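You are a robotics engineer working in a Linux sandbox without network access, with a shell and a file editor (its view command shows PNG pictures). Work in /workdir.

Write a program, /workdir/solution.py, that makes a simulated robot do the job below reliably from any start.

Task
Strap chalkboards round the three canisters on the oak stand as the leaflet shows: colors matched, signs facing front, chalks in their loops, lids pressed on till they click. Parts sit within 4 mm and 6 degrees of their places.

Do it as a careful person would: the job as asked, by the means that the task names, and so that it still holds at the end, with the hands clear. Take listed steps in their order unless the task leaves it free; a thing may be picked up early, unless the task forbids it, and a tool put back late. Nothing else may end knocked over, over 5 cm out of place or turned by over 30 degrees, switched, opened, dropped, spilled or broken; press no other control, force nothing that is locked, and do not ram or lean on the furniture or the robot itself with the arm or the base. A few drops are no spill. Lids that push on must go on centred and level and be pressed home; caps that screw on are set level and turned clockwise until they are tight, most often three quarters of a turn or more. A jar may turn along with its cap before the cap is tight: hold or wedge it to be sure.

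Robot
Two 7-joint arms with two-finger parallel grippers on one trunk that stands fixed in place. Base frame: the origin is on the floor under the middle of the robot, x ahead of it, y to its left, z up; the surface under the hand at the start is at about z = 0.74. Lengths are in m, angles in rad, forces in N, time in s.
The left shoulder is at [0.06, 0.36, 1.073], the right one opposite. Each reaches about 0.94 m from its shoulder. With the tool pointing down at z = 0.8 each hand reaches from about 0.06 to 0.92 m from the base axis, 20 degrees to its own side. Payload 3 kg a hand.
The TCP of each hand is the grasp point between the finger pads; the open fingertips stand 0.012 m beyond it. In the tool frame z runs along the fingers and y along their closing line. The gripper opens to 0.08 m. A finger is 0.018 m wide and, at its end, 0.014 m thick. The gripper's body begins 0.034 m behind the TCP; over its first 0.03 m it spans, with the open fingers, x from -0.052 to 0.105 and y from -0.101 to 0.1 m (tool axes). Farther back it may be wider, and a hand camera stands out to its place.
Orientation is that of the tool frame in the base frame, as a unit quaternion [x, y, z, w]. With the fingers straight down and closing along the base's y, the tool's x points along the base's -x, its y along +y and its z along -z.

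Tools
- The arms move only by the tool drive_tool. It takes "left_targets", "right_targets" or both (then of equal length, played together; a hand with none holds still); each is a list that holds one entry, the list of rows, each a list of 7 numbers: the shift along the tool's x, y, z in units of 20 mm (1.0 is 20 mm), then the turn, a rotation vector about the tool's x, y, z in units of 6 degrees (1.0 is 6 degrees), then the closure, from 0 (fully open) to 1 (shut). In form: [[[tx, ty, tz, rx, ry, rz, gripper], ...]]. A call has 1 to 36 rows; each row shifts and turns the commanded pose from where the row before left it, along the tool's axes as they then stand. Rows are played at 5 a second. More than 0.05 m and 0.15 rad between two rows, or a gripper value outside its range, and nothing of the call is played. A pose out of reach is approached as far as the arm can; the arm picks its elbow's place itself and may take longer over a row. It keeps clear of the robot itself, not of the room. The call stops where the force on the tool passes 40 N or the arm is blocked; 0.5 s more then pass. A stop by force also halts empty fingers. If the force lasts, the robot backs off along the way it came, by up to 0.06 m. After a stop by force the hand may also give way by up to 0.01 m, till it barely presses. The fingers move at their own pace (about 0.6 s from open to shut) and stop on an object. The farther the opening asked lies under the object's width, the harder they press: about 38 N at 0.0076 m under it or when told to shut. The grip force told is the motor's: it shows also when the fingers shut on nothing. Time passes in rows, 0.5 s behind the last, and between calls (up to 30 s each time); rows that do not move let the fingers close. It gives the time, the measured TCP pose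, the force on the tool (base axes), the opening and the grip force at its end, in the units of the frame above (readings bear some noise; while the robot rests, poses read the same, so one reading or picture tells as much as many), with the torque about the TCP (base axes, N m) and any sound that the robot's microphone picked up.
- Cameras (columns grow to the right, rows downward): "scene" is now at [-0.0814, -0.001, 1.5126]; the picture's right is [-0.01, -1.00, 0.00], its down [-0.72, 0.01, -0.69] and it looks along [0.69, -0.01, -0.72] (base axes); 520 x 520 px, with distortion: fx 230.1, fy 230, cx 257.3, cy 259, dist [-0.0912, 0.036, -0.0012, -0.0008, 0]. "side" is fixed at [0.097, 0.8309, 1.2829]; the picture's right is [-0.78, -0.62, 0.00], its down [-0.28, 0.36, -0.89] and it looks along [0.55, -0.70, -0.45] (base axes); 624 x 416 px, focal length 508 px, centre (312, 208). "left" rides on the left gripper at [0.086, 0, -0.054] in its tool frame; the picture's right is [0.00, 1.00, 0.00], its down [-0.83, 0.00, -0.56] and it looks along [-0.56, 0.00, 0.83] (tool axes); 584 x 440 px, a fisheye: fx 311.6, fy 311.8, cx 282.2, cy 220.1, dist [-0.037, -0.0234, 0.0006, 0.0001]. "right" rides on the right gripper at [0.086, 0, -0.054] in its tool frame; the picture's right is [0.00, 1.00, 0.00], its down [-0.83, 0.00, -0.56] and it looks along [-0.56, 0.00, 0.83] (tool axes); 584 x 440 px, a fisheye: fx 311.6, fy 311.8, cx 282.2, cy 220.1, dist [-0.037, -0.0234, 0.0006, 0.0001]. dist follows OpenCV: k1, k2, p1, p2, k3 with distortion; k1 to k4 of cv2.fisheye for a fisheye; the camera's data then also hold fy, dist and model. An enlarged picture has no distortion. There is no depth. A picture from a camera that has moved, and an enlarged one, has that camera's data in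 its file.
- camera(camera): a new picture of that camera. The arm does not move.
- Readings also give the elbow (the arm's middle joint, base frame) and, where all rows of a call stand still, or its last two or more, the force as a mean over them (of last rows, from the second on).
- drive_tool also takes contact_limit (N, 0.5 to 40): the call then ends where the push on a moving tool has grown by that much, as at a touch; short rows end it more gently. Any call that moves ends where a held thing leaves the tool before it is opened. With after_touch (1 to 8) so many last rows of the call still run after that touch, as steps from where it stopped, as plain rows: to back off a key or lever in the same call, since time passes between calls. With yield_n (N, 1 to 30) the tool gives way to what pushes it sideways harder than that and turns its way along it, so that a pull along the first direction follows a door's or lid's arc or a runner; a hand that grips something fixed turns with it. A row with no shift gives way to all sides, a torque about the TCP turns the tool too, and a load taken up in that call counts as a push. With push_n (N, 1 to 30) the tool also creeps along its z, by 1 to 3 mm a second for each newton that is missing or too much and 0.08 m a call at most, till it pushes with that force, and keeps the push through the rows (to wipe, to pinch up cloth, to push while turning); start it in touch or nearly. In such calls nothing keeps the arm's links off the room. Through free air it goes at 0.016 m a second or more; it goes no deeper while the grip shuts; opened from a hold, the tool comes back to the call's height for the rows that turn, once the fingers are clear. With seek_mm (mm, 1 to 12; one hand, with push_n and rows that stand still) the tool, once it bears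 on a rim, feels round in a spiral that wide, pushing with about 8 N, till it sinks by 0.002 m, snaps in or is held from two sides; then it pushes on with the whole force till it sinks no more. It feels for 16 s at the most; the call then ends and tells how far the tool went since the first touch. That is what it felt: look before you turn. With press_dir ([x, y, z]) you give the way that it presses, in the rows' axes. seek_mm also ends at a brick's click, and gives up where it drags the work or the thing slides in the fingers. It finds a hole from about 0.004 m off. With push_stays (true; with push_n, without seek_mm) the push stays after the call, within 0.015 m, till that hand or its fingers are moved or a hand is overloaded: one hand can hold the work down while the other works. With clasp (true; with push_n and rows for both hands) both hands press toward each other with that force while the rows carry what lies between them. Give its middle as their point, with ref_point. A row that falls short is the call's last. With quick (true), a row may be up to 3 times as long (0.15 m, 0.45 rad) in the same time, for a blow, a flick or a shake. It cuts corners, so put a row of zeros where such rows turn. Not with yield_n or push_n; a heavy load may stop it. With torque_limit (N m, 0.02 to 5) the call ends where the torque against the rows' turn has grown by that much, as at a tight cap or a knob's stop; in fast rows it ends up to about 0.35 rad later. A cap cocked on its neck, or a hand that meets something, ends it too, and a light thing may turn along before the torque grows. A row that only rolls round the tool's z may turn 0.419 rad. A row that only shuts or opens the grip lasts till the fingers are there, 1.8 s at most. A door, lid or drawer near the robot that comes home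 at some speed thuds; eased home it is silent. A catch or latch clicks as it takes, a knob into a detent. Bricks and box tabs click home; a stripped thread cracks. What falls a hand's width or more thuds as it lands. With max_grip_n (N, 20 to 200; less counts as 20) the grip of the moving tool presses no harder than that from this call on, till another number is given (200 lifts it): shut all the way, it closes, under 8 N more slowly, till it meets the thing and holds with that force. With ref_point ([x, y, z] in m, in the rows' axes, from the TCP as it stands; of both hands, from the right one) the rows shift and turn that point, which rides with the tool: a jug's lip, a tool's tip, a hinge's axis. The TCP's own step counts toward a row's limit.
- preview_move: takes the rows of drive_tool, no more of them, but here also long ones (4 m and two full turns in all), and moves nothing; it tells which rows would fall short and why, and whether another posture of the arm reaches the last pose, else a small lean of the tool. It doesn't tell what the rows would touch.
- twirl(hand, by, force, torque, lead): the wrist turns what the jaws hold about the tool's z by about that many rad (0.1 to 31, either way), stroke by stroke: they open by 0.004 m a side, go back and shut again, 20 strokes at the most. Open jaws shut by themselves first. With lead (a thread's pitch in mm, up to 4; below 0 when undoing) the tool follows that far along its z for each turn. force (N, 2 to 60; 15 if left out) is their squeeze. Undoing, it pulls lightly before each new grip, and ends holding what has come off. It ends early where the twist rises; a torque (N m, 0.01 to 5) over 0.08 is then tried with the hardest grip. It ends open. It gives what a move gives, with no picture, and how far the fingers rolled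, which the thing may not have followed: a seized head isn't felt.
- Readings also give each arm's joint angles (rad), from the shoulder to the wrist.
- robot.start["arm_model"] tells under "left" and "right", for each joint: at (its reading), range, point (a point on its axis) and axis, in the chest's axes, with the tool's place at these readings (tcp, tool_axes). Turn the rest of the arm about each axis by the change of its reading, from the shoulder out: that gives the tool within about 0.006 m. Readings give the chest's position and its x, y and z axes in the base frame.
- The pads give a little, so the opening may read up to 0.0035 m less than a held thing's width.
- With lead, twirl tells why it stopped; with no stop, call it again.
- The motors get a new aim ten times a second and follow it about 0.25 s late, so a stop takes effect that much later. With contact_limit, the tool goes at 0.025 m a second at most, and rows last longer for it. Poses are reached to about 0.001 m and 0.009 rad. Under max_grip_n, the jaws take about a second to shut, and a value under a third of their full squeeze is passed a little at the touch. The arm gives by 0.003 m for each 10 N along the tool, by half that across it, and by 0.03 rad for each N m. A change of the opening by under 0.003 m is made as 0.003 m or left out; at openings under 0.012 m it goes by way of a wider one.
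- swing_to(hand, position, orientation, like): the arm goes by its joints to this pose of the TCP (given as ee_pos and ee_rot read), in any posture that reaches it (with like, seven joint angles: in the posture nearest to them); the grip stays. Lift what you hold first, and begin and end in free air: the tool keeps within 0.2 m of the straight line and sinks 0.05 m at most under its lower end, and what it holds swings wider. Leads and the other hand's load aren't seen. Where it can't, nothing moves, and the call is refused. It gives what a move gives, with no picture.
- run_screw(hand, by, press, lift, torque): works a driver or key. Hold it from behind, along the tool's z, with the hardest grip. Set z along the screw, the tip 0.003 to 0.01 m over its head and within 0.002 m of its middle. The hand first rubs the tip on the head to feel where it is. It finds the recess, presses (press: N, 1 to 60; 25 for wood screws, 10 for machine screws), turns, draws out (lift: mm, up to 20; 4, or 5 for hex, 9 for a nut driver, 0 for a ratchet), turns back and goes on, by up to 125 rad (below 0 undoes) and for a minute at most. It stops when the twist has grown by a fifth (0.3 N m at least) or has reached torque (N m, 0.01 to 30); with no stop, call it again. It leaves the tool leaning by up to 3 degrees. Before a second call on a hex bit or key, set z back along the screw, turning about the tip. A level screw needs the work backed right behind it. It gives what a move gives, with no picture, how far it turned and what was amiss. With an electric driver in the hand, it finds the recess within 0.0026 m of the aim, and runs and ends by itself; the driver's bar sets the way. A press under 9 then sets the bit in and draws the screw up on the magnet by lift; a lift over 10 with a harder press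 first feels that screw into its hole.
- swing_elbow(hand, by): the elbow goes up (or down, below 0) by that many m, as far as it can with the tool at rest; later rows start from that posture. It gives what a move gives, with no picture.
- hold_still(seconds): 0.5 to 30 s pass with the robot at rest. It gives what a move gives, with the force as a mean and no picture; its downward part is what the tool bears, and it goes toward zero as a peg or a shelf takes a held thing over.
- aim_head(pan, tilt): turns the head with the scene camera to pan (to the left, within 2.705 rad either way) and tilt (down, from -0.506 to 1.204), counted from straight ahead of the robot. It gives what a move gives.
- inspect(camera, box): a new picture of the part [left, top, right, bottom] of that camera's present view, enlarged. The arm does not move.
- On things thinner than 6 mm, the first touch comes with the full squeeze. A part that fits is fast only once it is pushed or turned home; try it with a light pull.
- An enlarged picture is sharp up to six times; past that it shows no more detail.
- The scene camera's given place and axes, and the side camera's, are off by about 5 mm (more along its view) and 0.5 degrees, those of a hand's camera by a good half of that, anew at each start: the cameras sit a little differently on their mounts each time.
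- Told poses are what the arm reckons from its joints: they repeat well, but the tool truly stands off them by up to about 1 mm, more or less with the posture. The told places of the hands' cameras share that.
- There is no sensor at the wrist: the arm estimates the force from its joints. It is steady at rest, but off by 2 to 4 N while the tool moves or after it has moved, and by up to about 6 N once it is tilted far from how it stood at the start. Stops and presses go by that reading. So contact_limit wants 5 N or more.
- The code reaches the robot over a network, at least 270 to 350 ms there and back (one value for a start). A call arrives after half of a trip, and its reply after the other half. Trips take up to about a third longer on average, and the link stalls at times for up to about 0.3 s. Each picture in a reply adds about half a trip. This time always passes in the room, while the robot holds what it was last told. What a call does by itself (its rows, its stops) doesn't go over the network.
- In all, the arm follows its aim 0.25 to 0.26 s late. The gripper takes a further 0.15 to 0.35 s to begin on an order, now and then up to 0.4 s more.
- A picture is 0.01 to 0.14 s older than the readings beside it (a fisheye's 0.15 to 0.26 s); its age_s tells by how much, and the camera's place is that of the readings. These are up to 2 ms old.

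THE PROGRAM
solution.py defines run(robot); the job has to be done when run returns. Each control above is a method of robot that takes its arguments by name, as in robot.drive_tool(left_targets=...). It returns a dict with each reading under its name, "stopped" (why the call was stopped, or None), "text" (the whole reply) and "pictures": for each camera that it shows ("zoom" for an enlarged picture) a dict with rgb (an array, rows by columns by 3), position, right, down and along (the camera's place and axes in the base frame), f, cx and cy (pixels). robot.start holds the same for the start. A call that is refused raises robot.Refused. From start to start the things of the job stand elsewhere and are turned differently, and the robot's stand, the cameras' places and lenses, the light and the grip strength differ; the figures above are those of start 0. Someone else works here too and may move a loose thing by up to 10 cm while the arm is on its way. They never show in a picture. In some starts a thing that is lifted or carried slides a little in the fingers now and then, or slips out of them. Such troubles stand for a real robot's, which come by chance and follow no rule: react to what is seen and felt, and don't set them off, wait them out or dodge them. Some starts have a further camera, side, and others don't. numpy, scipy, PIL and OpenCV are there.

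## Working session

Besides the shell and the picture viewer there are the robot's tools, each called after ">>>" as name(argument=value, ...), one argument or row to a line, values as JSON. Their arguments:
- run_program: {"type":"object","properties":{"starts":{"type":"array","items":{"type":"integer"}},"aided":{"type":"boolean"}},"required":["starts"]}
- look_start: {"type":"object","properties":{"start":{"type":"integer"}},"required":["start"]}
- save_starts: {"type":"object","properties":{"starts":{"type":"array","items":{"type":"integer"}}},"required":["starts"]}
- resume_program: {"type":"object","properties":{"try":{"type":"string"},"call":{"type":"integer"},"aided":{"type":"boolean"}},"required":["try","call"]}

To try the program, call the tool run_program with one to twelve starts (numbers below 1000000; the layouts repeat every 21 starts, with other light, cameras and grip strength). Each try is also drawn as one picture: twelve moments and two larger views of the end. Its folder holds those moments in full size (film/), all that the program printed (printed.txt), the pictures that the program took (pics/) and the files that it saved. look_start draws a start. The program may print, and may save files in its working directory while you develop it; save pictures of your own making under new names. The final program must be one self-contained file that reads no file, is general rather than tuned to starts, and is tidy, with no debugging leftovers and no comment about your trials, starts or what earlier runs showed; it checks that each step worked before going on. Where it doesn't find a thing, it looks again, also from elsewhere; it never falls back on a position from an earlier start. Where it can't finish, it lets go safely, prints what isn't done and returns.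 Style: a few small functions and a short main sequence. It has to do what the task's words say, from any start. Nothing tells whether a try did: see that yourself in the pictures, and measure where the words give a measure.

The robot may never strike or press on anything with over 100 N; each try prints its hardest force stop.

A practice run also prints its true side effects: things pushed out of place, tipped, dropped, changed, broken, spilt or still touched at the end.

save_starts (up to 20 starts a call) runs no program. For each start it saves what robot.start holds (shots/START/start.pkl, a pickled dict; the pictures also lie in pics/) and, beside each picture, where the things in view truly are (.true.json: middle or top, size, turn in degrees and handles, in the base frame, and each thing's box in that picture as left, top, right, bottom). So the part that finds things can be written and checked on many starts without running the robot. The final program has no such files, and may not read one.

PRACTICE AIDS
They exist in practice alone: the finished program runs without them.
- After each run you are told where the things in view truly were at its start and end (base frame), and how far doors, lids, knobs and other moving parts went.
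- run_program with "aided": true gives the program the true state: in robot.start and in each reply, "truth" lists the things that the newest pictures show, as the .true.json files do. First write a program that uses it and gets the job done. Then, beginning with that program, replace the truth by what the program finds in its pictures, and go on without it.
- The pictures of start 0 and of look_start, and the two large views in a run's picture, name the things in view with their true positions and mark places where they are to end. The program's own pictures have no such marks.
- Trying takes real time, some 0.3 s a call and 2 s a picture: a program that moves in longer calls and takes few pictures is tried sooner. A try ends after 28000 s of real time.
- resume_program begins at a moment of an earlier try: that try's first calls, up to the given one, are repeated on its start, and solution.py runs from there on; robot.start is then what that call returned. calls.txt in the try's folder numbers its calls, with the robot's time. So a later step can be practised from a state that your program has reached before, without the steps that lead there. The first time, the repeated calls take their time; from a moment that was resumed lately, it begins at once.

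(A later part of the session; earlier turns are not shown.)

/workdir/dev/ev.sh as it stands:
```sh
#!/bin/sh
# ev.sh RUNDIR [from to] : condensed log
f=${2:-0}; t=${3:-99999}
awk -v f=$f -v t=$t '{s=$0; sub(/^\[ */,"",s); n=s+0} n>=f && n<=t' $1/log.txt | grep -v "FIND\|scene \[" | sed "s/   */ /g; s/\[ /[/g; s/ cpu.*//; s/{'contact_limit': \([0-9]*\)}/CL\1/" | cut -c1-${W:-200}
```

```bash
cd /workdir; W=160 dev/ev.sh runs/024_start133 264 273 | grep -v TRUTH; grep -h "PLAN_PART chalkboard" runs/024_start133/log.txt runs/024_start137/log.txt | grep -v "none\|cost 0" | cut -c1-150; W=150 dev/ev.sh runs/024_start137 318 336 | grep -v "TRUTH\|CL7 $"
```

```text
[264 567.1] SWING left [299.5 700.4 1097.6] [-0.9 -0.4 -0. 2.4 -0. 1.1 -0.9] [-1. 0. 0. 2.2 0. 0.9 -1. ] 
[264 567.1] HUNT chalkboard (green) [740.71 71.52 751.74] tilt 70 az -3
[264 567.1] PLAN_PART chalkboard (green) cost 24.5 right 66/14 goal [702.72 -224.55 747.79 -69.28 69.28 -69.28] on None
[265 581.3] SWING right [707.3 72.4 975.1] [0.7 0.6 -0.1 1.6 -0.6 0.5 -2. ] [0.6 0. 0. 2.2 0. 0.9 -2.5] 
[266 583.2] drive r 5 [708.4 71.6 817.5] F [0.2 -0.3 1.7] gap 77.6 
[267 583.2] fit#503 chalkboard (green) right [267] share 0.82 moved [0.16 1.12 -0.36 0.02 -0.32 0.19] at [739.89 72.59 754.09 -52.05 56.23 -78.21]
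[268 585.1] drive r 1 [708.2 72.5 782.7] F [-1.4 1.1 1.4] gap 77.6 
[269 587.3] drive r 6 [717.1 72.8 758.2] F [-2.6 0.2 1. ] gap 77.6 CL7 
[270 589.6] drive r 5 [717. 72.8 758.3] F [-2.5 0.2 1. ] gap 61.9 
[271 591.5] drive r 5 [716.4 73. 802.7] F [-0.7 2.1 -0.8] gap 61.9 
[272 592.9] drive r 17 [716.5 72.1 849.4] F [-0.5 1.2 0.8] gap 37.4 [0.7 0.9 -0.2 1.5 -0.7 0.3 -1.9] STOP row 3 (right hand): the held thing left the tool; the 
[273 595.4] drive r 5 [716.5 72. 849.6] F [-0.5 1.9 0.8] gap 78.5 
[264  567.1] PLAN_PART chalkboard (green) cost 24.5 right 66/14 goal [ 702.72 -224.55  747.79  -69.28   69.28  -69.28] on None cpu 7.1
[371  907.9] PLAN_PART chalkboard (blue) cost 9.1 left 66/14 goal [582.72 295.45 747.79 -69.28  69.28 -69.28] on None cpu 6.2
[391  951.6] PLAN_PART chalkboard (blue) cost 8.8 left 66/0 > right 3.6/-10 goal [770.57 -83.21 823.98  -0.38   0.24 -86.85] on strap (blue) cpu 5.0
[316  663.6] PLAN_PART chalkboard (blue) cost 27.1 right 13.5/-28 goal [527.57 143.98 741.86  69.28  69.28  69.28] on None cpu 9.8
[318 681.0] drive r 5 [671.9 -241.6 824.7] F [-0.3 -0.8 2.4] gap 25.6 
[319 681.0] fit#528 chalkboard (blue) right [319] share 0.66 moved [0.64 0. -0.97 -0.09 -0.43 -0.64] at [656.71 -241.72 748.17 63.05 -57.19 -71.69]
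[319 681.0] fit#529 chalkboard (blue) right [319] share 0.65 moved [-1.34 0.01 -0.99 -0.09 -0.46 -0.62] at [656.73 -241.72 748.15 63.08 -57.2 -71.67]
[319 681.0] fit#530 chalkboard (blue) right [319] share 0.65 moved [2.62 0.01 -0.95 -0.08 -0.41 -0.63] at [656.69 -241.71 748.19 63.05 -57.17 -71.7 ]
[319 681.0] fit#531 chalkboard (blue) right [319] share 0.65 moved [0.84 -1.98 -0.93 -0.08 -0.13 -0.68] at [656.91 -241.7 748.21 62.83 -56.99 -71.86]
[319 681.0] fit#532 chalkboard (blue) right [319] share 0.65 moved [0.64 2. -0.98 -0.12 -0.43 -0.64] at [656.72 -241.72 748.16 63.03 -57.22 -71.67]
[320 683.0] drive r 1 [672.8 -241. 790.1] F [0.1 0.5 0.8] gap 25.6 
[322 687.3] drive r 5 [666.7 -240.8 764.7] F [-0.9 -0.3 2.3] gap 12.6 
[323 689.3] drive r 5 [666.6 -241. 808.8] F [0.3 0.7 0.8] gap 12.6 
[324 696.1] drive r 29 [521.6 144.8 793.7] F [0.4 2.5 0.7] gap 12.6 [0.3 1.2 0.7 1.2 -0.3 1.3 -2.3] 
[325 696.1] fit#533 chalkboard (blue) right [325] share 0.62 moved [-0.81 -0.13 -0.24 0.33 0.43 -0.25] at [527.67 145.01 776.33 69.3 68.58 69.55]
[325 696.1] fit#534 chalkboard (blue) right [325] share 0.31 moved [0.42 0.11 -2.02 0.38 -2.8 -0.23] at [528.47 144.78 774.98 71.73 70.9 68. ]
[325 696.1] fit#535 chalkboard (blue) right [325] share 0.16 moved [0.18 0.34 -4.18 0.05 -2.68 -0.24] at [529.12 144.48 773.02 71.35 71.07 67.97]
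[325 696.1] fit#536 chalkboard (blue) right [325] share 0.15 moved [0.05 0.01 -1.84 -0. -0.95 0.05] at [528.58 144.71 767.19 70.05 69.71 68.49]
[325 696.1] fit#537 chalkboard (blue) right [325] share 0.67 moved [-1.98 -0.26 0.57 0.4 -0.07 -0.24] at [526.09 145.16 776.11 69.72 68.89 69.33]
[325 696.1] fit#538 chalkboard (blue) right [325] share 0.37 moved [-3.94 -0.3 0.88 0.39 -3.96 -0.19] at [525.49 145.18 777.27 66.68 65.83 71.13]
[325 696.1] fit#539 chalkboard (blue) right [325] share 0.33 moved [1.53 0.17 -0.51 0.51 5.09 -0.14] at [528.8 144.72 775.12 71.92 70.86 67.93]
[325 696.1] fit#540 chalkboard (blue) right [325] share 0.28 moved [-2.45 0.01 -2.16 0.05 -2.11 -0.06] at [531.11 144.74 780.84 59.03 58.72 75.06]
[325 696.1] fit#541 chalkboard (blue) right [325] share 0.17 moved [-0.04 0.32 -1.69 -0.36 -1.46 -0.01] at [523.18 144.35 776.07 81.72 81.91 59.71]
[325 696.1] fit#542 chalkboard (blue) right [325] share 0.16 moved [-1.21 -0.57 2.9 0.02 1.76 -0.15] at [533.34 145.33 778.81 48.47 48.29 80.06]
[325 696.1] fit#543 chalkboard (blue) right [325] share 0.20 moved [0.04 -0.41 0.51 0.05 4.25 0.09] at [520.78 145.19 774.08 85.15 84.59 57.28]
[325 696.1] fit#544 chalkboard (blue) right [325] share 0.29 moved [-1.22 -0.24 -3.34 0.52 -1.53 -0.14] at [528.01 145.18 774.05 70.92 69.83 68.57]
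[325 696.1] fit#545 chalkboard (blue) right [325] share 0.66 moved [-3.7 -0.22 -4.1 0.39 -8.04 -0.25] at [526.08 145.17 776.1 69.71 68.85 69.33]
[325 696.1] fit#546 chalkboard (blue) right [325] share 0.27 moved [2.45 -0.72 -3.49 0.28 -1.26 -0.03] at [528.85 145.56 771.8 76.37 75.59 64.52]
[325 696.1] fit#547 chalkboard (blue) right [325] share 0.27 moved [0.54 -0.38 -5.7 -0.93 -8.79 0.52] at [532.73 144.7 776.49 63.18 64.31 71.57]
[325 696.1] fit#548 chalkboard (blue) right [325] share 0.27 moved [1.6 -0.69 -2.81 0.29 6.45 -0.03] at [528.35 145.53 771.61 76.59 75.8 64.38]
[325 696.1] fit#549 chalkboard (blue) right [325] share 0.14 moved [0.87 -0.04 1.48 0.21 4.02 -0.06] at [536.69 144.78 774.68 46.88 46.4 80.69]
[325 696.1] fit#550 chalkboard (blue) right [325] share 0.13 moved [1.29 -0.46 -0.76 0.13 5.83 0.08] at [523.53 145.25 769.63 84.1 83.43 58.27]
[325 696.1] fit#551 chalkboard (blue) right [325] share 0.17 moved [-1.14 0.84 -1.92 -0.23 -3.89 -0.03] at [526.1 143.83 767.54 72. 72.08 67.08]
[325 696.1] fit#552 chalkboard (blue) right [325] share 0.23 moved [1.26 0.09 -0.83 0.12 5.22 -0.1 ] at [534.49 144.69 767.84 59.58 59.19 74.85]
[325 696.1] fit#553 chalkboard (blue) right [325] share 0.13 moved [1.13 0.67 -3.03 -0.67 -7.59 0.13] at [524.15 143.77 766.83 80.11 80.75 60.55]
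[325 696.1] fit#554 chalkboard (blue) right [325] share 0.56 moved [-4.78 -0.07 -2.24 0.3 -7.08 -0.2 ] at [526.44 144.99 771.22 62.98 62.27 73.22]
[325 696.1] fit#555 chalkboard (blue) right [325] share 0.10 moved [1.86 0.14 -3.94 -0.04 -3.64 0.01] at [524.56 144.6 767.17 83.55 83.21 58.57]
[325 696.1] fit#556 chalkboard (blue) right [325] share 0.14 moved [-3.76 -0.38 3.09 0.19 -0.65 -0.2 ] at [530.34 145.24 769.26 50.46 49.99 79.35]
[325 696.1] fit#557 chalkboard (blue) right [325] share 0.10 moved [2.84 -0.47 -4.48 0.27 5.63 -0.13] at [527.05 145.37 767.21 84.32 83.62 58.43]
[325 696.1] MEASURE_IN_HAND chalkboard (blue) change [-0.81 -0.13 -0.24 0.33 0.43 -0.25]
[330 705.2] drive r 3 [522.4 144.1 759.2] F [-1.1 2.7 3.9] gap 12.6 CL6 
[330 705.2] LOWER True off [0.76 0.26 -0.07]
[331 707.5] drive r 5 [522.4 144.2 758.8] F [-2.2 0.8 4.4] gap 25.6 
[332 709.5] drive r 6 [521.6 143.6 813.6] F [-0.1 1.7 0.1] gap 25.6 
[333 709.5] fit#558 chalkboard (blue) right [333] share 0.62 moved [-0.6 1.17 -1.09 0.48 -0.01 -0.11] at [526.97 145.15 740.77 69.68 68.97 69.56]
[333 709.5] fit#559 chalkboard (blue) right [333] share 0.62 moved [-2.52 1.17 -1.03 0.47 -0.05 -0.1 ] at [527.04 145.15 740.83 69.64 68.95 69.58]
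[333 709.5] fit#560 chalkboard (blue) right [333] share 0.44 moved [-0.24 1.11 -1.21 0.37 -1.34 -0.14] at [525.33 145.08 740.64 68.63 68.02 70.08]
[333 709.5] fit#561 chalkboard (blue) right [333] share 0.62 moved [-0.59 -0.81 -1.08 0.49 -0.01 -0.12] at [526.97 145.16 740.77 69.69 68.96 69.56]
[333 709.5] fit#562 chalkboard (blue) right [333] share 0.57 moved [-0.58 3.14 -1.06 0.43 -0.03 -0.08] at [526.99 145.11 740.8 69.61 69. 69.55]
[334 712.3] drive r 5 [521.6 142.9 974.4] F [-1.3 1.9 0.8] gap 25.6 
[335 716.0] SWING right [300. -700. 1098.8] [-0.9 -0.4 -0. 2.4 -0. 1.1 -0.9] [-1. 0. 0. 2.2 0. 0.9 -1. ] 
```

```bash
cd /workdir; wc -l src/*; cat dev/build.sh
```

```text
  326 src/1_model.py
  210 src/2_vision.py
  124 src/3_arm.py
  159 src/4_plan.py
  320 src/5_find.py
  258 src/6_job.py
 1397 total
#!/bin/sh
# build.sh            -> final program;  build.sh debug [extra.py] -> with logging
cd /workdir; cat src/[1-9]_*.py > solution.py
[ "$1" = debug ] && cat dev/debug.py $2 >> solution.py
python3 -m pyflakes solution.py 2>/dev/null; python3 -c "import solution" && wc -l solution.py
```

```bash
cd /workdir; cat src/1_model.py src/3_arm.py
```

```text
"""Puts the canister set together as its leaflet shows.

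Lengths are in mm, angles in degrees, and poses are 4x4 matrices. Every part is
modelled by boxes and cylinders; the same models serve to find the parts in
pictures, to measure them in the hand and to keep the hands off them. A part's
own frame has z up, -y toward the front of the finished set and x to its right.
"""
import re
from collections import namedtuple
from itertools import groupby, islice, product

import cv2
import numpy as np
from scipy.spatial import KDTree
from scipy.spatial.transform import Rotation

GREEN, PINK, BLUE, WOOD, BIRCH, LEATHER, BRASS, YELLOW, BLACK, PALE, OTHER = range(11)
COLOUR_NAMES = {GREEN: "green", PINK: "pink", BLUE: "blue"}


# ---------------------------------------------------------------- poses

def shift(x=0.0, y=0.0, z=0.0):
    pose = np.eye(4)
    pose[:3, 3] = x, y, z
    return pose


def turn(x=0.0, y=0.0, z=0.0):
    pose = np.eye(4)
    pose[:3, :3] = Rotation.from_rotvec([x, y, z], degrees=True).as_matrix()
    return pose


def from_step(step):
    return shift(*step[:3]) @ turn(*step[3:])


def to_step(pose):
    """A pose as six numbers: its shift and its rotation vector."""
    return np.r_[pose[:3, 3], Rotation.from_matrix(pose[:3, :3]).as_rotvec(degrees=True)]


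def carry(pose, points):
    return points @ pose[:3, :3].T + pose[:3, 3]


def unit(vectors):
    return vectors / (np.linalg.norm(vectors, axis=-1, keepdims=True) + 1e-12)


def bearing(vector):
    return np.degrees(np.arctan2(vector[1], vector[0]))


def slant(pose):
    """How far a pose's z is from upright."""
    return np.degrees(np.arccos(np.clip(pose[2, 2], -1, 1)))


def distance(a, b):
    return np.linalg.norm(a[:3, 3] - b[:3, 3])


inverse = np.linalg.inv


# ---------------------------------------------------------------- solids

Solid = namedtuple("Solid", "low high colour axis hole")


def box(x, y, z, colour=OTHER, hole=False):
    low, high = np.sort([x, y, z]).T.astype(float)
    return Solid(low, high, colour, None, hole)


def cylinder(radius, z, colour=OTHER, x=0, y=0, hole=False):
    return box((x - radius, x + radius), (y - radius, y + radius), z, colour, hole)._replace(axis=2)


def grown(solids, margin):
    """The solids made larger by a margin, their holes reaching up to the new top."""
    return [s._replace(high=s.high + [0, 0, margin]) if s.hole else s._replace(low=s.low - margin, high=s.high + margin)
            for s in solids]


def crossing(solid, origin, rays):
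    """How far along each ray it enters and leaves each axis's bounds of a solid. Origins and rays are columns."""
    start, half = origin - (solid.low + solid.high)[:, None] / 2, (solid.high - solid.low)[:, None] / 2
    middle, reach = -start / rays, half / np.abs(rays)
    if solid.axis is not None:
        across = [0, 3 - solid.axis]
        start, way = start[across], rays[across]
        square = (way * way).sum(0)
        middle[across] = -(start * way).sum(0) / square
        spare = middle[0] ** 2 - ((start * start).sum(0) - half[0] ** 2) / square
        reach[across] = np.where(spare > 0, np.sqrt(np.abs(spare)), -1e6)
    return middle - reach, middle + reach


def cast(solids, origin, rays):
    """The depth, colour and face axis of what each ray meets first."""
    origin, rays = np.atleast_2d(origin).T.copy(), np.where(np.abs(rays) < 1e-7, 1e-7, rays).T.copy()
    holes = [(s.colour, *crossing(s, origin, rays)) for s in solids if s.hole]
    holes = [(lining, near.max(0), far.min(0), far.argmin(0)) for lining, near, far in holes]
    depth, colours, faces = (np.full(rays.shape[1], start) for start in (np.inf, OTHER, 0))
    for solid in (s for s in solids if not s.hole):
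        near, far = crossing(solid, origin, rays)
        enter, leave, colour = near.max(0), far.min(0), solid.colour
        face = np.where(near[0] == enter, 0, 2 - (near[1] == enter))
        for lining, start, end, wall in holes:
            within = (start - 1e-6 <= enter) & (enter < end)
            enter, face = np.where(within, end, enter), np.where(within, wall, face)
            colour = np.where(within, lining, colour)
        hit = (enter < leave - 1e-6) & (leave > 0) & (enter < depth)
        depth, colours, faces = np.where(hit, enter, depth), np.where(hit, colour, colours), np.where(hit, face, faces)
    return depth, colours, faces


def contours(solid, eye, spacing):
    """Points and tangents along a solid's edges and along its silhouette."""
    middle, half = (solid.low + solid.high) / 2, (solid.high - solid.low) / 2
    axes, lines = np.eye(3), []
    if solid.axis is None:
        for a, b, c, i, j in [(a, (a + 1) % 3, (a + 2) % 3, i, j) for a, i, j in product(range(3), (-1, 1), (-1, 1))]:
            lines.append((middle + i * half[b] * axes[b] + j * half[c] * axes[c], a))
    else:
        axis, radius = axes[solid.axis], half[0]
        toward = (eye - middle) * (1 - axis)
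        u, v = unit(toward), unit(np.cross(axis, toward))
        angles = np.linspace(0, 2 * np.pi, int(6.3 * radius / spacing) + 6, endpoint=False)[:, None]
        ring, tangents = np.cos(angles) * u + np.sin(angles) * v, np.cos(angles) * v - np.sin(angles) * u
        for end in (-1, 1):
            yield middle + end * half * axis + radius * ring, tangents
        cosine = radius / max(np.linalg.norm(toward), radius)
        lines = [(middle + radius * (cosine * u + side * np.sqrt(1 - cosine ** 2) * v), solid.axis) for side in (-1, 1)]
    for centre, a in lines:
        count = int(2 * half[a] / spacing + 0.6)
        along = np.linspace(-half[a], half[a], 2 * count + 1)[1::2, None]
        yield centre + along * axes[a], np.tile(axes[a], (count, 1))


def outline(solids):
    return np.concatenate([points for solid in solids for points, _ in contours(solid, np.ones(3), 4)])


def visible_edges(solids, eye, pixel, spacing, support=()):
    """The edge points seen from the eye, the directions across them and the colours on their two sides."""
    points, tangents = map(np.concatenate, zip(*(c for s in solids for c in contours(s, eye, spacing))))
    sight = points - eye
    across = unit(np.cross(sight, tangents))
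    offsets = np.array([-0.01, 0.01, -1.5 * pixel, 1.5 * pixel])[:, None, None]
    rays = unit(sight + offsets * across).reshape(-1, 3)
    depth, colour, face = (a.reshape(4, -1) for a in cast([*solids, *support], eye, rays))
    behind = depth[:2] - np.linalg.norm(sight, axis=1)
    seam = (colour[0] == colour[1]) & (face[0] == face[1]) & (behind.max(0) < 1.2)
    keep = (np.abs(behind.min(0)) < 1.2) & ~seam & (colour[:2] == colour[2:]).all(0)
    return points[keep], across[keep], colour[:2, keep].T


# ---------------------------------------------------------------- the parts

POCKETS = {GREEN: -116, PINK: 0, BLUE: 116}
BOARD_SCALES = {GREEN: 1.0, BLUE: 1.04, PINK: 1.076}
# One stroke of each board's lettering, to tell which way is up.
STROKES = {GREEN: box((-17, -11), (-2, -1.9), (7.6, 10), PALE), PINK: box((16.4, 18), (-2, -1.9), (-1.5, 2.5), PALE),
           BLUE: box((-21.3, -19.1), (-2, -1.9), (0, 6), PALE)}


def stand_solids(_):
    return [box((-186, 186), (-60, 60), (0, 18), WOOD), box((-186, 186), (52.3, 60), (18, 35.5), WOOD),
            *(cylinder(41.4, (10, 18), WOOD, x, -4, hole=True) for x in POCKETS.values())]


def canister_solids(colour):
    return [cylinder(39.95, (0.7, 86.5), colour), cylinder(44, (51, 51.4), colour), cylinder(39.7, (86.5, 89.5), BLACK),
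            cylinder(37.1, (87.9, 89.5), BLACK, hole=True), cylinder(37.1, (3.3, 87.9), PALE, hole=True)]


def strap_solids(_):
    return [cylinder(44.2, (1.1, 18), LEATHER), cylinder(8.4, (0.4, 18), LEATHER, 52.6),
            box((-11.05, 11.05), (-52.6, -42.8), (0.2, 18.1), BRASS),
            cylinder(41, (0, 18), LEATHER, hole=True), cylinder(6.4, (2, 18), LEATHER, 52.6, hole=True),
            box((-8.3, 8.3), (-49.9, -46.05), (0, 18.1), BRASS, hole=True)]


def board_solids(colour):
    """The plate and the painted border are squares with round shoulders; the clip is on the back."""
    solids = [box((-6.5, 6.5), (1.8, 7.6), (0, 2.9), PALE), box((-6.5, 6.5), (6.5, 7.6), (-16.5, 0), PALE)]
    layers = [(29.4, 19.95, 11.8, (-1.8, 1.8), BLACK), (26.4, 16.5, 11.8, (-1.82, -1.8), colour),
              (23.3, 16.4, 8.9, (-1.84, -1.82), BLACK), (29.4, 19.95, 11.8, (1.8, 1.82), BIRCH)]
    for *sizes, y, paint in layers:
        side, corner, radius = np.multiply(sizes, BOARD_SCALES[colour])
        solids += [box((-x, x), y, (-z, z), paint) for x, z in ((side, corner), (corner, side))]
        for x, z in product((-corner, corner), repeat=2):
            solids.append(box((x - radius, x + radius), y, (z - radius, z + radius), paint)._replace(axis=1))
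    return solids


def lid_solids(colour):
    return [cylinder(35, (0, 7.1), WOOD), cylinder(40.4, (7.1, 14.3), WOOD), cylinder(11.9, (17, 35), colour)]


def chalk_solids(_):
    return [cylinder(5, (0, 61.4), YELLOW)]


def finger_solids(gap, travel=0):
    """The fingers at this gap, with the room that they sweep as it grows by travel."""
    inner, outer = gap / 2, (gap + travel) / 2
    return [solid for side in (-1, 1) for solid in (
        box((-9, 9), (side * inner, side * (outer + 13)), (-8, 12)),
        box((-10, 10), (side * (inner + 2), side * (outer + 24)), (-34, -8)))]


PALM = [box((-22, 22), (-101, 101), (-110, -35))]
FITTINGS = [box((-53, -22), (-17, 17), (-83, -45)), box((72, 106), (-14, 14), (-85, -48)), box((22, 72), (-7, 7), (-105, -68)),
            box((-42, 42), (-60, 60), (-150, -110))]
RACK = [box((-58, 58), (2.5, 4.5), (-60, -1)), box((-58, 58), (-32, 38), (-60, -40))]
HOLDER = [box((-24, 24), (-24, 24), (-5, 20))]
TABLE = [box((-2000, 2000), (-2000, 2000), (-40, 0))]
DOWN = turn(y=180)

Grasp = namedtuple("Grasp", "cost pose width above")


def pinches(point, width, headings, cost=0, back=(0, 0), leans=(0, 10, 18, 26, 34, 42), above=np.eye(4)):
    """Grasps from above at a point of a part, all given in the frame above. A hand that leans about its closing line
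    reaches farther; it then holds a little higher and farther back, to keep the fingers' corners clear."""
    return [Grasp(cost + (lean / 15) ** 2, above @ shift(*np.add(point, min(abs(lean) / 7, 4) * np.array([*back, 0.75])))
                  @ turn(z=heading) @ DOWN @ turn(y=lean), width, above)
            for heading in headings for lean in sorted({*leans, *np.negative(leans)})]


def strap_grasps():
    """By the buckle or the loop, best with the camera over the ring; by the band only to move it on the table."""
    by_band = [grasp._replace(pose=turn(z=spot) @ grasp.pose) for spot in (30, 60, 90, 120, 150, 225, -30, -60)
               for grasp in pinches((0, 42.6, 14.5), 3.3, (0, 180), 4, leans=(0, 18, 32))]
    return [*pinches((0, -53, 14.5), 22.3, [-90], 0, (0, -1)), *pinches((0, -53, 14.5), 22.3, [90], 8, (0, -1)),
            *pinches((54.5, 0, 14.5), 16.8, [0], 1.5, (1, 0)), *pinches((54.5, 0, 14.5), 16.8, [180], 9, (1, 0)), *by_band]


def fallen_pinches(point, width, heading, above):
    """Grasps for a part that has fallen. The first is square to it, with the camera on the side that heading gives."""
    return sorted(pinches(point, width, (heading, heading + 180), 8, leans=(0, 14, 28), above=above), key=lambda g: g.cost)


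BY_EDGES = [grasp for quarter in range(0, 360, 90)
            for point, tipped in (((0, -20.5, 7.5), 90), ((0, -20.5, 10), 90), ((0, 0, 24), 0))
            for grasp in fallen_pinches(point, 66, 90, turn(y=quarter) @ turn(x=tipped))]
BY_CLIP = fallen_pinches((0, 7, 14.6), 13.5, -90, turn(x=-90)) + fallen_pinches((0, 7, 14.6), 19.5, 0, turn(x=-90))
BY_SIDES = [grasp for along in (20, 5) for grasp in fallen_pinches((-along, 0, 8.2), 10, 180, turn(y=90))]
BY_ENDS = [grasp._replace(cost=grasp.cost + abs(skew) / 4) for skew in (0, -18, 18)
           for grasp in fallen_pinches((-30.7, 0, 8.2), 61.4, 90 + skew, turn(y=90))]

# core, size: height and radius of the patch with the part's telling colour. grain: the step of a search.
# turns: the ways it may face, as seen from the camera; a round part has only one. entry: how deep it is slid
# into its place, and drop: how far it then sinks by itself. hover: where it is held, off that place, to be
# measured. height, support: how high over the table and on what it waits. offers: the grasps by which it is
# lifted from lying flat and held out to the other hand.
Kind = namedtuple("Kind", "name solids colour core size grain turns grasps entry hover height support drop offers",
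                  defaults=(0, (), 0, ()))
STAND = Kind("stand", stand_solids, WOOD, 18, 50, 12, range(0, 360, 5),
             pinches((0, 56, 31), 8, (0, 180), leans=(0, 12)), 0, (0, 0, 25))
CANISTER = Kind("canister", canister_solids, None, 50, 55, 4, [0], pinches((0, 38.5, 82), 3, (0, 180)), 8, (0, 0, 30))
STRAP = Kind("strap", strap_solids, LEATHER, 9, 55, 4, range(0, 360, 10), strap_grasps(), 38, (0, 0, 58))
BOARD = Kind("chalkboard", board_solids, None, 0, 32, 3, range(-140, -39, 10),
             pinches((0, 0, 32), 3.6, (0, 180)) + BY_EDGES + BY_CLIP, 12, (0, -7, 40), 60, RACK, 4, (BY_EDGES[0], BY_CLIP[0]))
LID = Kind("lid", lid_solids, None, 27, 10, 4, [0], pinches((0, 0, 30), 24, [0]), 7, (25, 0, 35))
CHALK = Kind("chalk", chalk_solids, YELLOW, 45, 8, 2, [0],
             pinches((0, 0, 57), 10, [0]) + BY_SIDES + BY_ENDS, 16, (0, 0, 38), 5, HOLDER, 0, BY_SIDES[:1])


class Part:
    """A part of the set. Its place is the pose seat in the frame of its host, and once placed it moves with that.
    taken_from is where it first stood, and left_at where a hand last had it, as long as it isn't sure to be there."""

    def __init__(self, kind, colour=None, host=None, seat=None):
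        self.kind, self.host, self.seat = kind, host, seat
        self.solids = kind.solids(colour)
        self.colour = colour if kind.colour is None else kind.colour
        self.name = f"{kind.name} ({COLOUR_NAMES[colour]})" if host else kind.name
        self.round = len(kind.turns) == 1
        self.symmetries = [turn(z=spin) for spin in (range(0, 360, 15) if self.round else [0])]
        if kind is CHALK:
            self.symmetries += [shift(z=self.solids[0].high[2]) @ turn(x=180) @ spin for spin in self.symmetries]
        self.local, self.taken_from, self.left_at = None, None, None
        self.inserted, self.placed, self.failures = False, False, []
        self.outline = outline(self.solids)
        corners = np.array([corner for solid in self.solids for corner in solid[:2]])
        self.middle, self.radius = (corners.min(0) + corners.max(0)) / 2, np.sort(np.ptp(corners, axis=0))[1:].mean() * 0.6

    def base(self):
        return self.host.pose if self.placed and self.host else np.eye(4)

    @property
    def pose(self):
        return None if self.local is None or self.base() is None else self.base() @ self.local

    @pose.setter
    def pose(self, pose):
        self.local = None if pose is None else inverse(self.base()) @ pose

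    def mark(self, placed):
        pose, self.placed = self.pose, placed
        self.pose = pose

    def resting(self, attitude):
        """The pose in this attitude with the part's middle over the origin and its lowest point level with that."""
        return shift(*-carry(attitude, self.middle)[:2], -carry(attitude, self.outline)[:, 2].min()) @ attitude

    def error(self):
        """The part's pose as seen from its place."""
        return inverse(self.host.pose @ self.seat) @ self.pose


def canister_set():
    """All parts, in the order of the leaflet."""
    stand = Part(STAND)
    canisters = {c: Part(CANISTER, c, stand, shift(x, -4.5, 10)) for c, x in POCKETS.items()}
    straps = {c: Part(STRAP, c, canisters[c], shift(0, -0.5, 52)) for c in POCKETS}
    return [stand, *canisters.values(), *straps.values(),
            *(Part(BOARD, c, straps[c], shift(0, -55.2, 18.3)) for c in POCKETS),
            *(Part(LID, c, canisters[c], shift(z=83)) for c in POCKETS),
            *(Part(CHALK, c, straps[c], shift(52.6, 0, 2)) for c in POCKETS)]


# ---------------------------------------------------------------- the robot

class Setback(Exception):
    """A step did not work; the table is looked over again before the next try."""


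class Standstill(Setback):
    """As things stand, trying again would not help."""


class Camera:
    def __init__(self, robot, name):
        self.robot, self.name, self.mount = robot, name, np.eye(4)
        self.lens = robot.camera(camera=name)["pictures"][name]
        self.white = palest(self.lens["rgb"])

    def zoom(self, told, point, radius, foreground=()):
        """An enlarged picture of a ball round a point, from the camera's present pose."""
        x, y, z = carry(inverse(told), point)
        off_axis, focal = np.hypot(x, y) + 1e-9, self.lens["f"]
        fisheye, size = self.lens.get("model") == "fisheye", np.array(self.lens["rgb"].shape[1::-1])
        spread, depth = (np.arctan2(off_axis, z), np.hypot(off_axis, z)) if fisheye else (off_axis / z, z)
        half = min(focal * np.arctan2(radius, depth), 0.45 * size.min())
        middle = np.clip([self.lens["cx"], self.lens["cy"]] + focal * spread * np.array([x, y]) / off_axis, half, size - half)
        reply = self.robot.inspect(camera=self.name, box=[int(edge) for edge in (*(middle - half), *(middle + half))])
        return View(reply["pictures"]["zoom"], self, foreground)


class Arm:
    MAX_STRETCH, MAX_TWIST, MAX_TILT = 714, 152, 72

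    def __init__(self, robot, side, both):
        self.robot, self.side, self.sign, self.both = robot, side, 1 if side == "left" else -1, both
        self.shoulder = np.multiply(robot.start["chest position"], 1000) + [60, 360 * self.sign, 0]
        self.home = shift(300, 700 * self.sign, self.shoulder[2] + 25) @ DOWN
        self.read(robot.start)
        self.aim, self.opening, self.clicked = self.tcp, self.gap, False
        self.camera = Camera(robot, side)
        self.eye = inverse(self.tcp) @ camera_pose(self.camera.lens)

    def read(self, reply):
        self.tcp = shift(*np.multiply(reply[self.side + "_ee_pos"], 1000))
        self.tcp[:3, :3] = Rotation.from_quat(reply[self.side + "_ee_rot"]).as_matrix()
        self.gap, self.force = 1000 * reply[self.side + "_finger_gap"], np.linalg.norm(reply[self.side + "_contact_force"])

    def look(self, point, radius):
        hands = [(PALM + finger_solids(arm.gap), arm.tcp) for arm in self.both]
        return self.camera.zoom(self.tcp @ self.eye, point, radius, hands)

    def twist(self, pose):
        """How far the wrist is turned from the middle of its range, and the hand's yaw counted on from there."""
        middle = bearing(pose[:3, 3] - self.shoulder) - 45 * self.sign
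        twist = (bearing(pose[:3, 1]) - 90 - middle + 180) % 360 - 180
        return twist, middle + twist

    def effort(self, pose):
        """A cost that grows toward the arm's limits and is infinite beyond them."""
        wrist = pose[:3, 3] - 207 * pose[:3, 2] - self.shoulder
        along = wrist @ pose[:3, 2]
        stretch, twist = np.hypot(along, np.sqrt(wrist @ wrist - along ** 2) - 88), abs(self.twist(pose)[0])
        tilt = 180 - slant(pose)
        if stretch > self.MAX_STRETCH or twist > self.MAX_TWIST or tilt > self.MAX_TILT:
            return np.inf
        return (max(stretch - 650, 0) / 38) ** 3 + 0.6 * (twist / self.MAX_TWIST) ** 2 + (max(tilt - 45, 0) / 15) ** 2

    def line(self, start, end, step):
        """Poses along a straight line, with the wrist turning the way that its range allows."""
        yaw0, yaw1 = self.twist(start)[1], self.twist(end)[1]
        lean, way = turn(z=-yaw0) @ start, end[:3, 3] - start[:3, 3]
        tilt = to_step(inverse(lean) @ turn(z=-yaw1) @ end)[3:]
        count = int(max(np.linalg.norm(way) / step, (abs(yaw1 - yaw0) + np.linalg.norm(tilt)) / 8)) + 1
        for share in np.arange(1, count + 1) / count:
            pose = turn(z=yaw0 + share * (yaw1 - yaw0)) @ lean @ turn(*share * tilt)
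            pose[:3, 3] = start[:3, 3] + share * way
            yield pose

    def move(self, *goals, step=45, **options):
        """Drives through the goals; gives the reason if it was stopped."""
        poses = [pose for start, end in zip((self.aim, *goals), goals) for pose in self.line(start, end, step)]
        for first in range(0, len(poses), 36):
            path = [self.aim, *poses[first:first + 36]]
            rows = [[*map(float, to_step(inverse(a) @ b) / ([20] * 3 + [6] * 3)), float(np.clip(1 - self.opening / 80, 0, 1))]
                    for a, b in zip(path, path[1:])]
            reply = self.robot.drive_tool(**{self.side + "_targets": [rows]}, **options)
            self.read(reply)
            self.clicked |= bool(re.search("heard.*(snap|click)", reply["text"]))
            miss = to_step(inverse(path[-1]) @ self.tcp)
            lost = reply["stopped"] or np.abs(miss).max() > 3
            self.aim = self.tcp if lost else path[-1] @ from_step(0.3 * miss)
            if reply["stopped"]:
                return reply["stopped"]
            if lost and first + 36 < len(poses):
                return "it lost its way"
        return None

    def go(self, *goals, step=45, within=3.0):
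        """Moves through free air and makes sure of arriving."""
        for _ in range(4):
            stopped = self.move(*goals, step=step)
            if stopped or self.force > 18:
                raise Setback(f"the {self.side} arm was stopped: {stopped or 'it met something'}")
            goals = goals[-1:]
            miss = np.abs(to_step(inverse(goals[0]) @ self.tcp))
            if miss.max() < within:
                return
        if miss.max() > 3:
            raise Setback(f"the {self.side} arm fell short")

    def swing(self, goal):
        """Moves through free air by the joints, so as to arrive with the elbow up; in straight moves it wanders."""
        azimuth, wrist = -self.sign * bearing(goal[:3, 3] - self.shoulder), self.sign * self.twist(goal)[0] - 45
        try:
            self.read(self.robot.swing_to(hand=self.side, position=list(goal[:3, 3] / 1000),
                                          orientation=list(Rotation.from_matrix(goal[:3, :3]).as_quat()),
                                          like=list(np.radians([azimuth, 0, 0, 125, 0, 50, wrist]))))
            self.aim = self.tcp
        except self.robot.Refused:
            self.go(goal)

    def grip(self, opening):
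        self.opening = opening
        self.move(*[self.aim] * 5)
```

```bash
cd /workdir; cat src/4_plan.py
```

```text
# ---------------------------------------------------------------- planning

Plan = namedtuple("Plan", "cost arm grasp start goal onward", defaults=[None] * 5)
JAW_ROOM = 12  # how much wider than a part the fingers open
RUN_UP = 26  # from how far off they slide onto it
MARGINS = (4.5, 0), (1.5, 15), (0, 25)  # the room kept round the palm, and the cost of keeping no more than that


def lattice(solids, spacing):
    grids = [np.meshgrid(*(np.linspace(a, b, int((b - a) / spacing) + 2) for a, b in zip(s.low, s.high))) for s in solids]
    return np.concatenate([np.stack(grid, -1).reshape(-1, 3) for grid in grids])


PALM_POINTS = np.concatenate([lattice(PALM + FITTINGS, 14), outline(PALM + FITTINGS)])


def depths(points, scene, margin):
    """For each thing nearby, grown by the margin, how far the points would have to rise to be above it."""
    for solids, pose in ((grown(solids, margin), pose) for solids, pose in scene):
        size = np.linalg.norm(np.abs([corner for s in solids for corner in s[:2]]).max(0))
        above = carry(inverse(pose), points[np.linalg.norm(points[:, :2] - pose[:2, 3], axis=1) < size] + [0, 0, 300])
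        if len(above):
            yield 300 - cast(solids, above, np.tile(-pose[2, :3], (len(above), 1)))[0].min()


def covered(points, scene, margin):
    return any(depth > 0 for depth in depths(points, scene, margin))


def way_out(pose, grasp):
    """The direction in which the open fingers leave a part at this pose."""
    return (pose @ grasp.above)[:3, 2]


def hand_fits(cell, part, pose, grasp, others, margin):
    """Whether the open hand can come down, slide onto the part at this pose, and shut."""
    palm, opened, shutting = (carry(inverse(grasp.above) @ grasp.pose, points) for points in (
        PALM_POINTS, lattice(finger_solids(grasp.width + JAW_ROOM), 4), lattice(finger_solids(grasp.width, JAW_ROOM), 4)))
    own, others, way = [(part.solids, inverse(grasp.above))], others + cell.table, way_out(pose, grasp)
    steps = [shift(*back * way) @ pose @ grasp.above for back in ((0, RUN_UP / 2, RUN_UP) if way[2] < 0.99 else [0])]
    return not (any(covered(carry(step, palm), others, margin) or covered(carry(step, shutting), others, 0.5) for step in steps)
                or covered(palm, own, margin) or covered(opened, own, 0))


def leaflet_cost(cell, tcp):
    """The less the hand reaches over to where the leaflet leans, the better."""
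    x, y, z = (carry(tcp, PALM_POINTS) - [cell.back, *cell.stand.pose[1:3, 3]]).T
    return np.max((x - 0.35 * z) * (np.abs(y) < 400), initial=0) / 15


def hover_over(part, pose):
    x, y, z = part.kind.hover
    return shift(z=z) @ pose @ shift(x, y)


def easiest_hold(cell, arm, part, pose, grasp, beside=()):
    """The cost of holding the part so at this pose, and that pose, spun as suits the arm if the part is round."""
    others, spun = [*cell.scene(part), *beside], [pose @ symmetry for symmetry in part.symmetries]
    options = [(max(arm.effort(p @ grasp.pose), arm.effort(hover_over(part, p) @ grasp.pose)), p) for p in spun]
    options = [(cost + leaflet_cost(cell, p @ grasp.pose) + view_cost(arm, part, p, grasp, others), p)
               for cost, p in options if cost < np.inf]
    for (margin, risk), (cost, p) in product(MARGINS, sorted(options, key=lambda option: option[0])):
        if hand_fits(cell, part, p, grasp, others, margin):
            return cost + risk, p
    return np.inf, pose


def view_cost(arm, part, pose, grasp, scene):
    """A chalk's loop is small, and the hand's camera must see it past the lids."""
    if part.kind is not CHALK:
        return 0
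    mouth = carry(pose, np.array([0, 0, 24.0]))
    eye = (shift(z=35) @ pose @ grasp.pose @ arm.eye)[:3, 3]
    return 5 * hidden(mouth + np.array([[8, 0, 0], [-8, 0, 0], [0, 8, 0], [0, -8, 0]]), eye, scene).mean()


def cheapest(plans):
    return min([Plan(np.inf), *plans], key=lambda plan: plan.cost)


def plan_move(cell, part, start, goal, arms=None, grasps=None, beside=()):
    """The easiest way for one arm to take the part from start, with more solids beside it there, to goal.
    Its cost is infinite if there is none. A way that has failed before costs more."""
    best = Plan(np.inf)
    for grasp, arm in product(sorted(grasps or part.kind.grasps, key=lambda g: g.cost), arms or cell.arms):
        cost = grasp.cost + 2 * sum(plan.arm is arm and plan.grasp is grasp for plan in part.failures)
        if cost < best.cost:
            setting, end = easiest_hold(cell, arm, part, goal, grasp)
            if cost + setting < best.cost:
                taking, begin = easiest_hold(cell, arm, part, start, grasp, beside)
                best = cheapest([best, Plan(cost + setting + taking, arm, grasp, begin, end)])
    return best


def plan_way(cell, part, start, goal):
    """One move or, for a part that lies flat, two: one hand holds it out aslant, and the other takes it on from there."""
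    plans, middle = [plan_move(cell, part, start, goal)], shift(cell.stand.pose[0, 3] - 160, 0, cell.level + 230)
    for (giver, taker), offer in product((cell.arms, cell.arms[::-1]), part.kind.offers):
        meeting = middle @ turn(x=-45 * giver.sign) @ turn(z=-90 * giver.sign) @ DOWN
        first = plan_move(cell, part, start, meeting @ inverse(offer.pose), [giver], [offer])
        if first.arm:
            hand = PALM + FITTINGS + finger_solids(offer.width, JAW_ROOM), first.goal @ offer.pose
            onward = plan_move(cell, part, first.goal, goal, [taker], beside=[hand])
            plans.append(first._replace(cost=first.cost + onward.cost, onward=onward))
    return cheapest(plans)


def plan_turn(cell, stand):
    """The easiest way to turn the stand on its spot until it faces the robot, more or less."""
    body, others, plans = lattice(stand.solids, 12), cell.scene(stand), []
    for aside in range(-25, 26, 5):
        goal = shift(*stand.pose[:3, 3]) @ turn(z=aside - 90)
        if not covered(carry(goal, body), others, 5):
            plan = plan_move(cell, stand, stand.pose, goal)
            plans.append(plan._replace(cost=plan.cost + abs(aside) / 40))
    return cheapest(plans)


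def free_spots(cell, part):
    """Places on the bare table, clear of everything else, those nearest to the farther shoulder first."""
    x, y = cell.stand.pose[:2, 3]
    spots = np.array(list(product(np.arange(x - 400, x + 30, 20), np.arange(y - 600, y + 600, 20), [cell.level])))
    disc = lattice([box((-66, 66), (-66, 66), (0, 0))], 10)
    disc, others, given = disc[np.linalg.norm(disc, axis=1) < 68], cell.scene(part), []
    far = np.max([np.linalg.norm(spots - arm.shoulder, axis=1) for arm in cell.arms], 0)
    for spot in spots[far.argsort()]:
        if all(np.linalg.norm(spot - other) > 45 for other in given):
            if cell.bare(spot + disc) and not covered(spot + disc, others, 5):
                given.append(spot)
                yield spot


def stops(cell, part, goal):
    """Where a part can be set down to be taken anew: on the table or in the empty place of one like it.
    Those that don't stand by themselves go on the table only if they have fallen, and then flat."""
    attitudes = [DOWN @ inverse(offer.pose) for offer in part.kind.offers if slant(part.pose) > 20] if part.kind.support else [goal]
    spots = free_spots(cell, part) if attitudes else ()
    on_table = ((shift(*spot) @ part.resting(attitude), None) for spot in spots for attitude in attitudes)
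    yield from islice(on_table, 3)
    yield from ((twin.host.pose @ twin.seat, twin.host) for twin in cell.twins(part) if twin is not part and twin.host.placed)
    yield from islice(on_table, 12)


def plan_part(cell, part, goal):
    """The next move for a part: straight to its goal or, if that is much harder, to a stop on the way.
    Gives the plan and what the part is set on, which is None for the table."""
    best, host = plan_way(cell, part, part.pose, goal), part.host
    cost = best.cost
    for index, (stop, base) in enumerate(stops(cell, part, goal) if cost > 7 else ()):
        if index > 4 and cost < np.inf:
            break
        onward = plan_way(cell, part, stop, goal).cost + 4
        if onward < cost:
            first = plan_move(cell, part, part.pose, stop)
            if first.cost + onward < cost:
                best, host, cost = first, base, first.cost + onward
    return best, host
```

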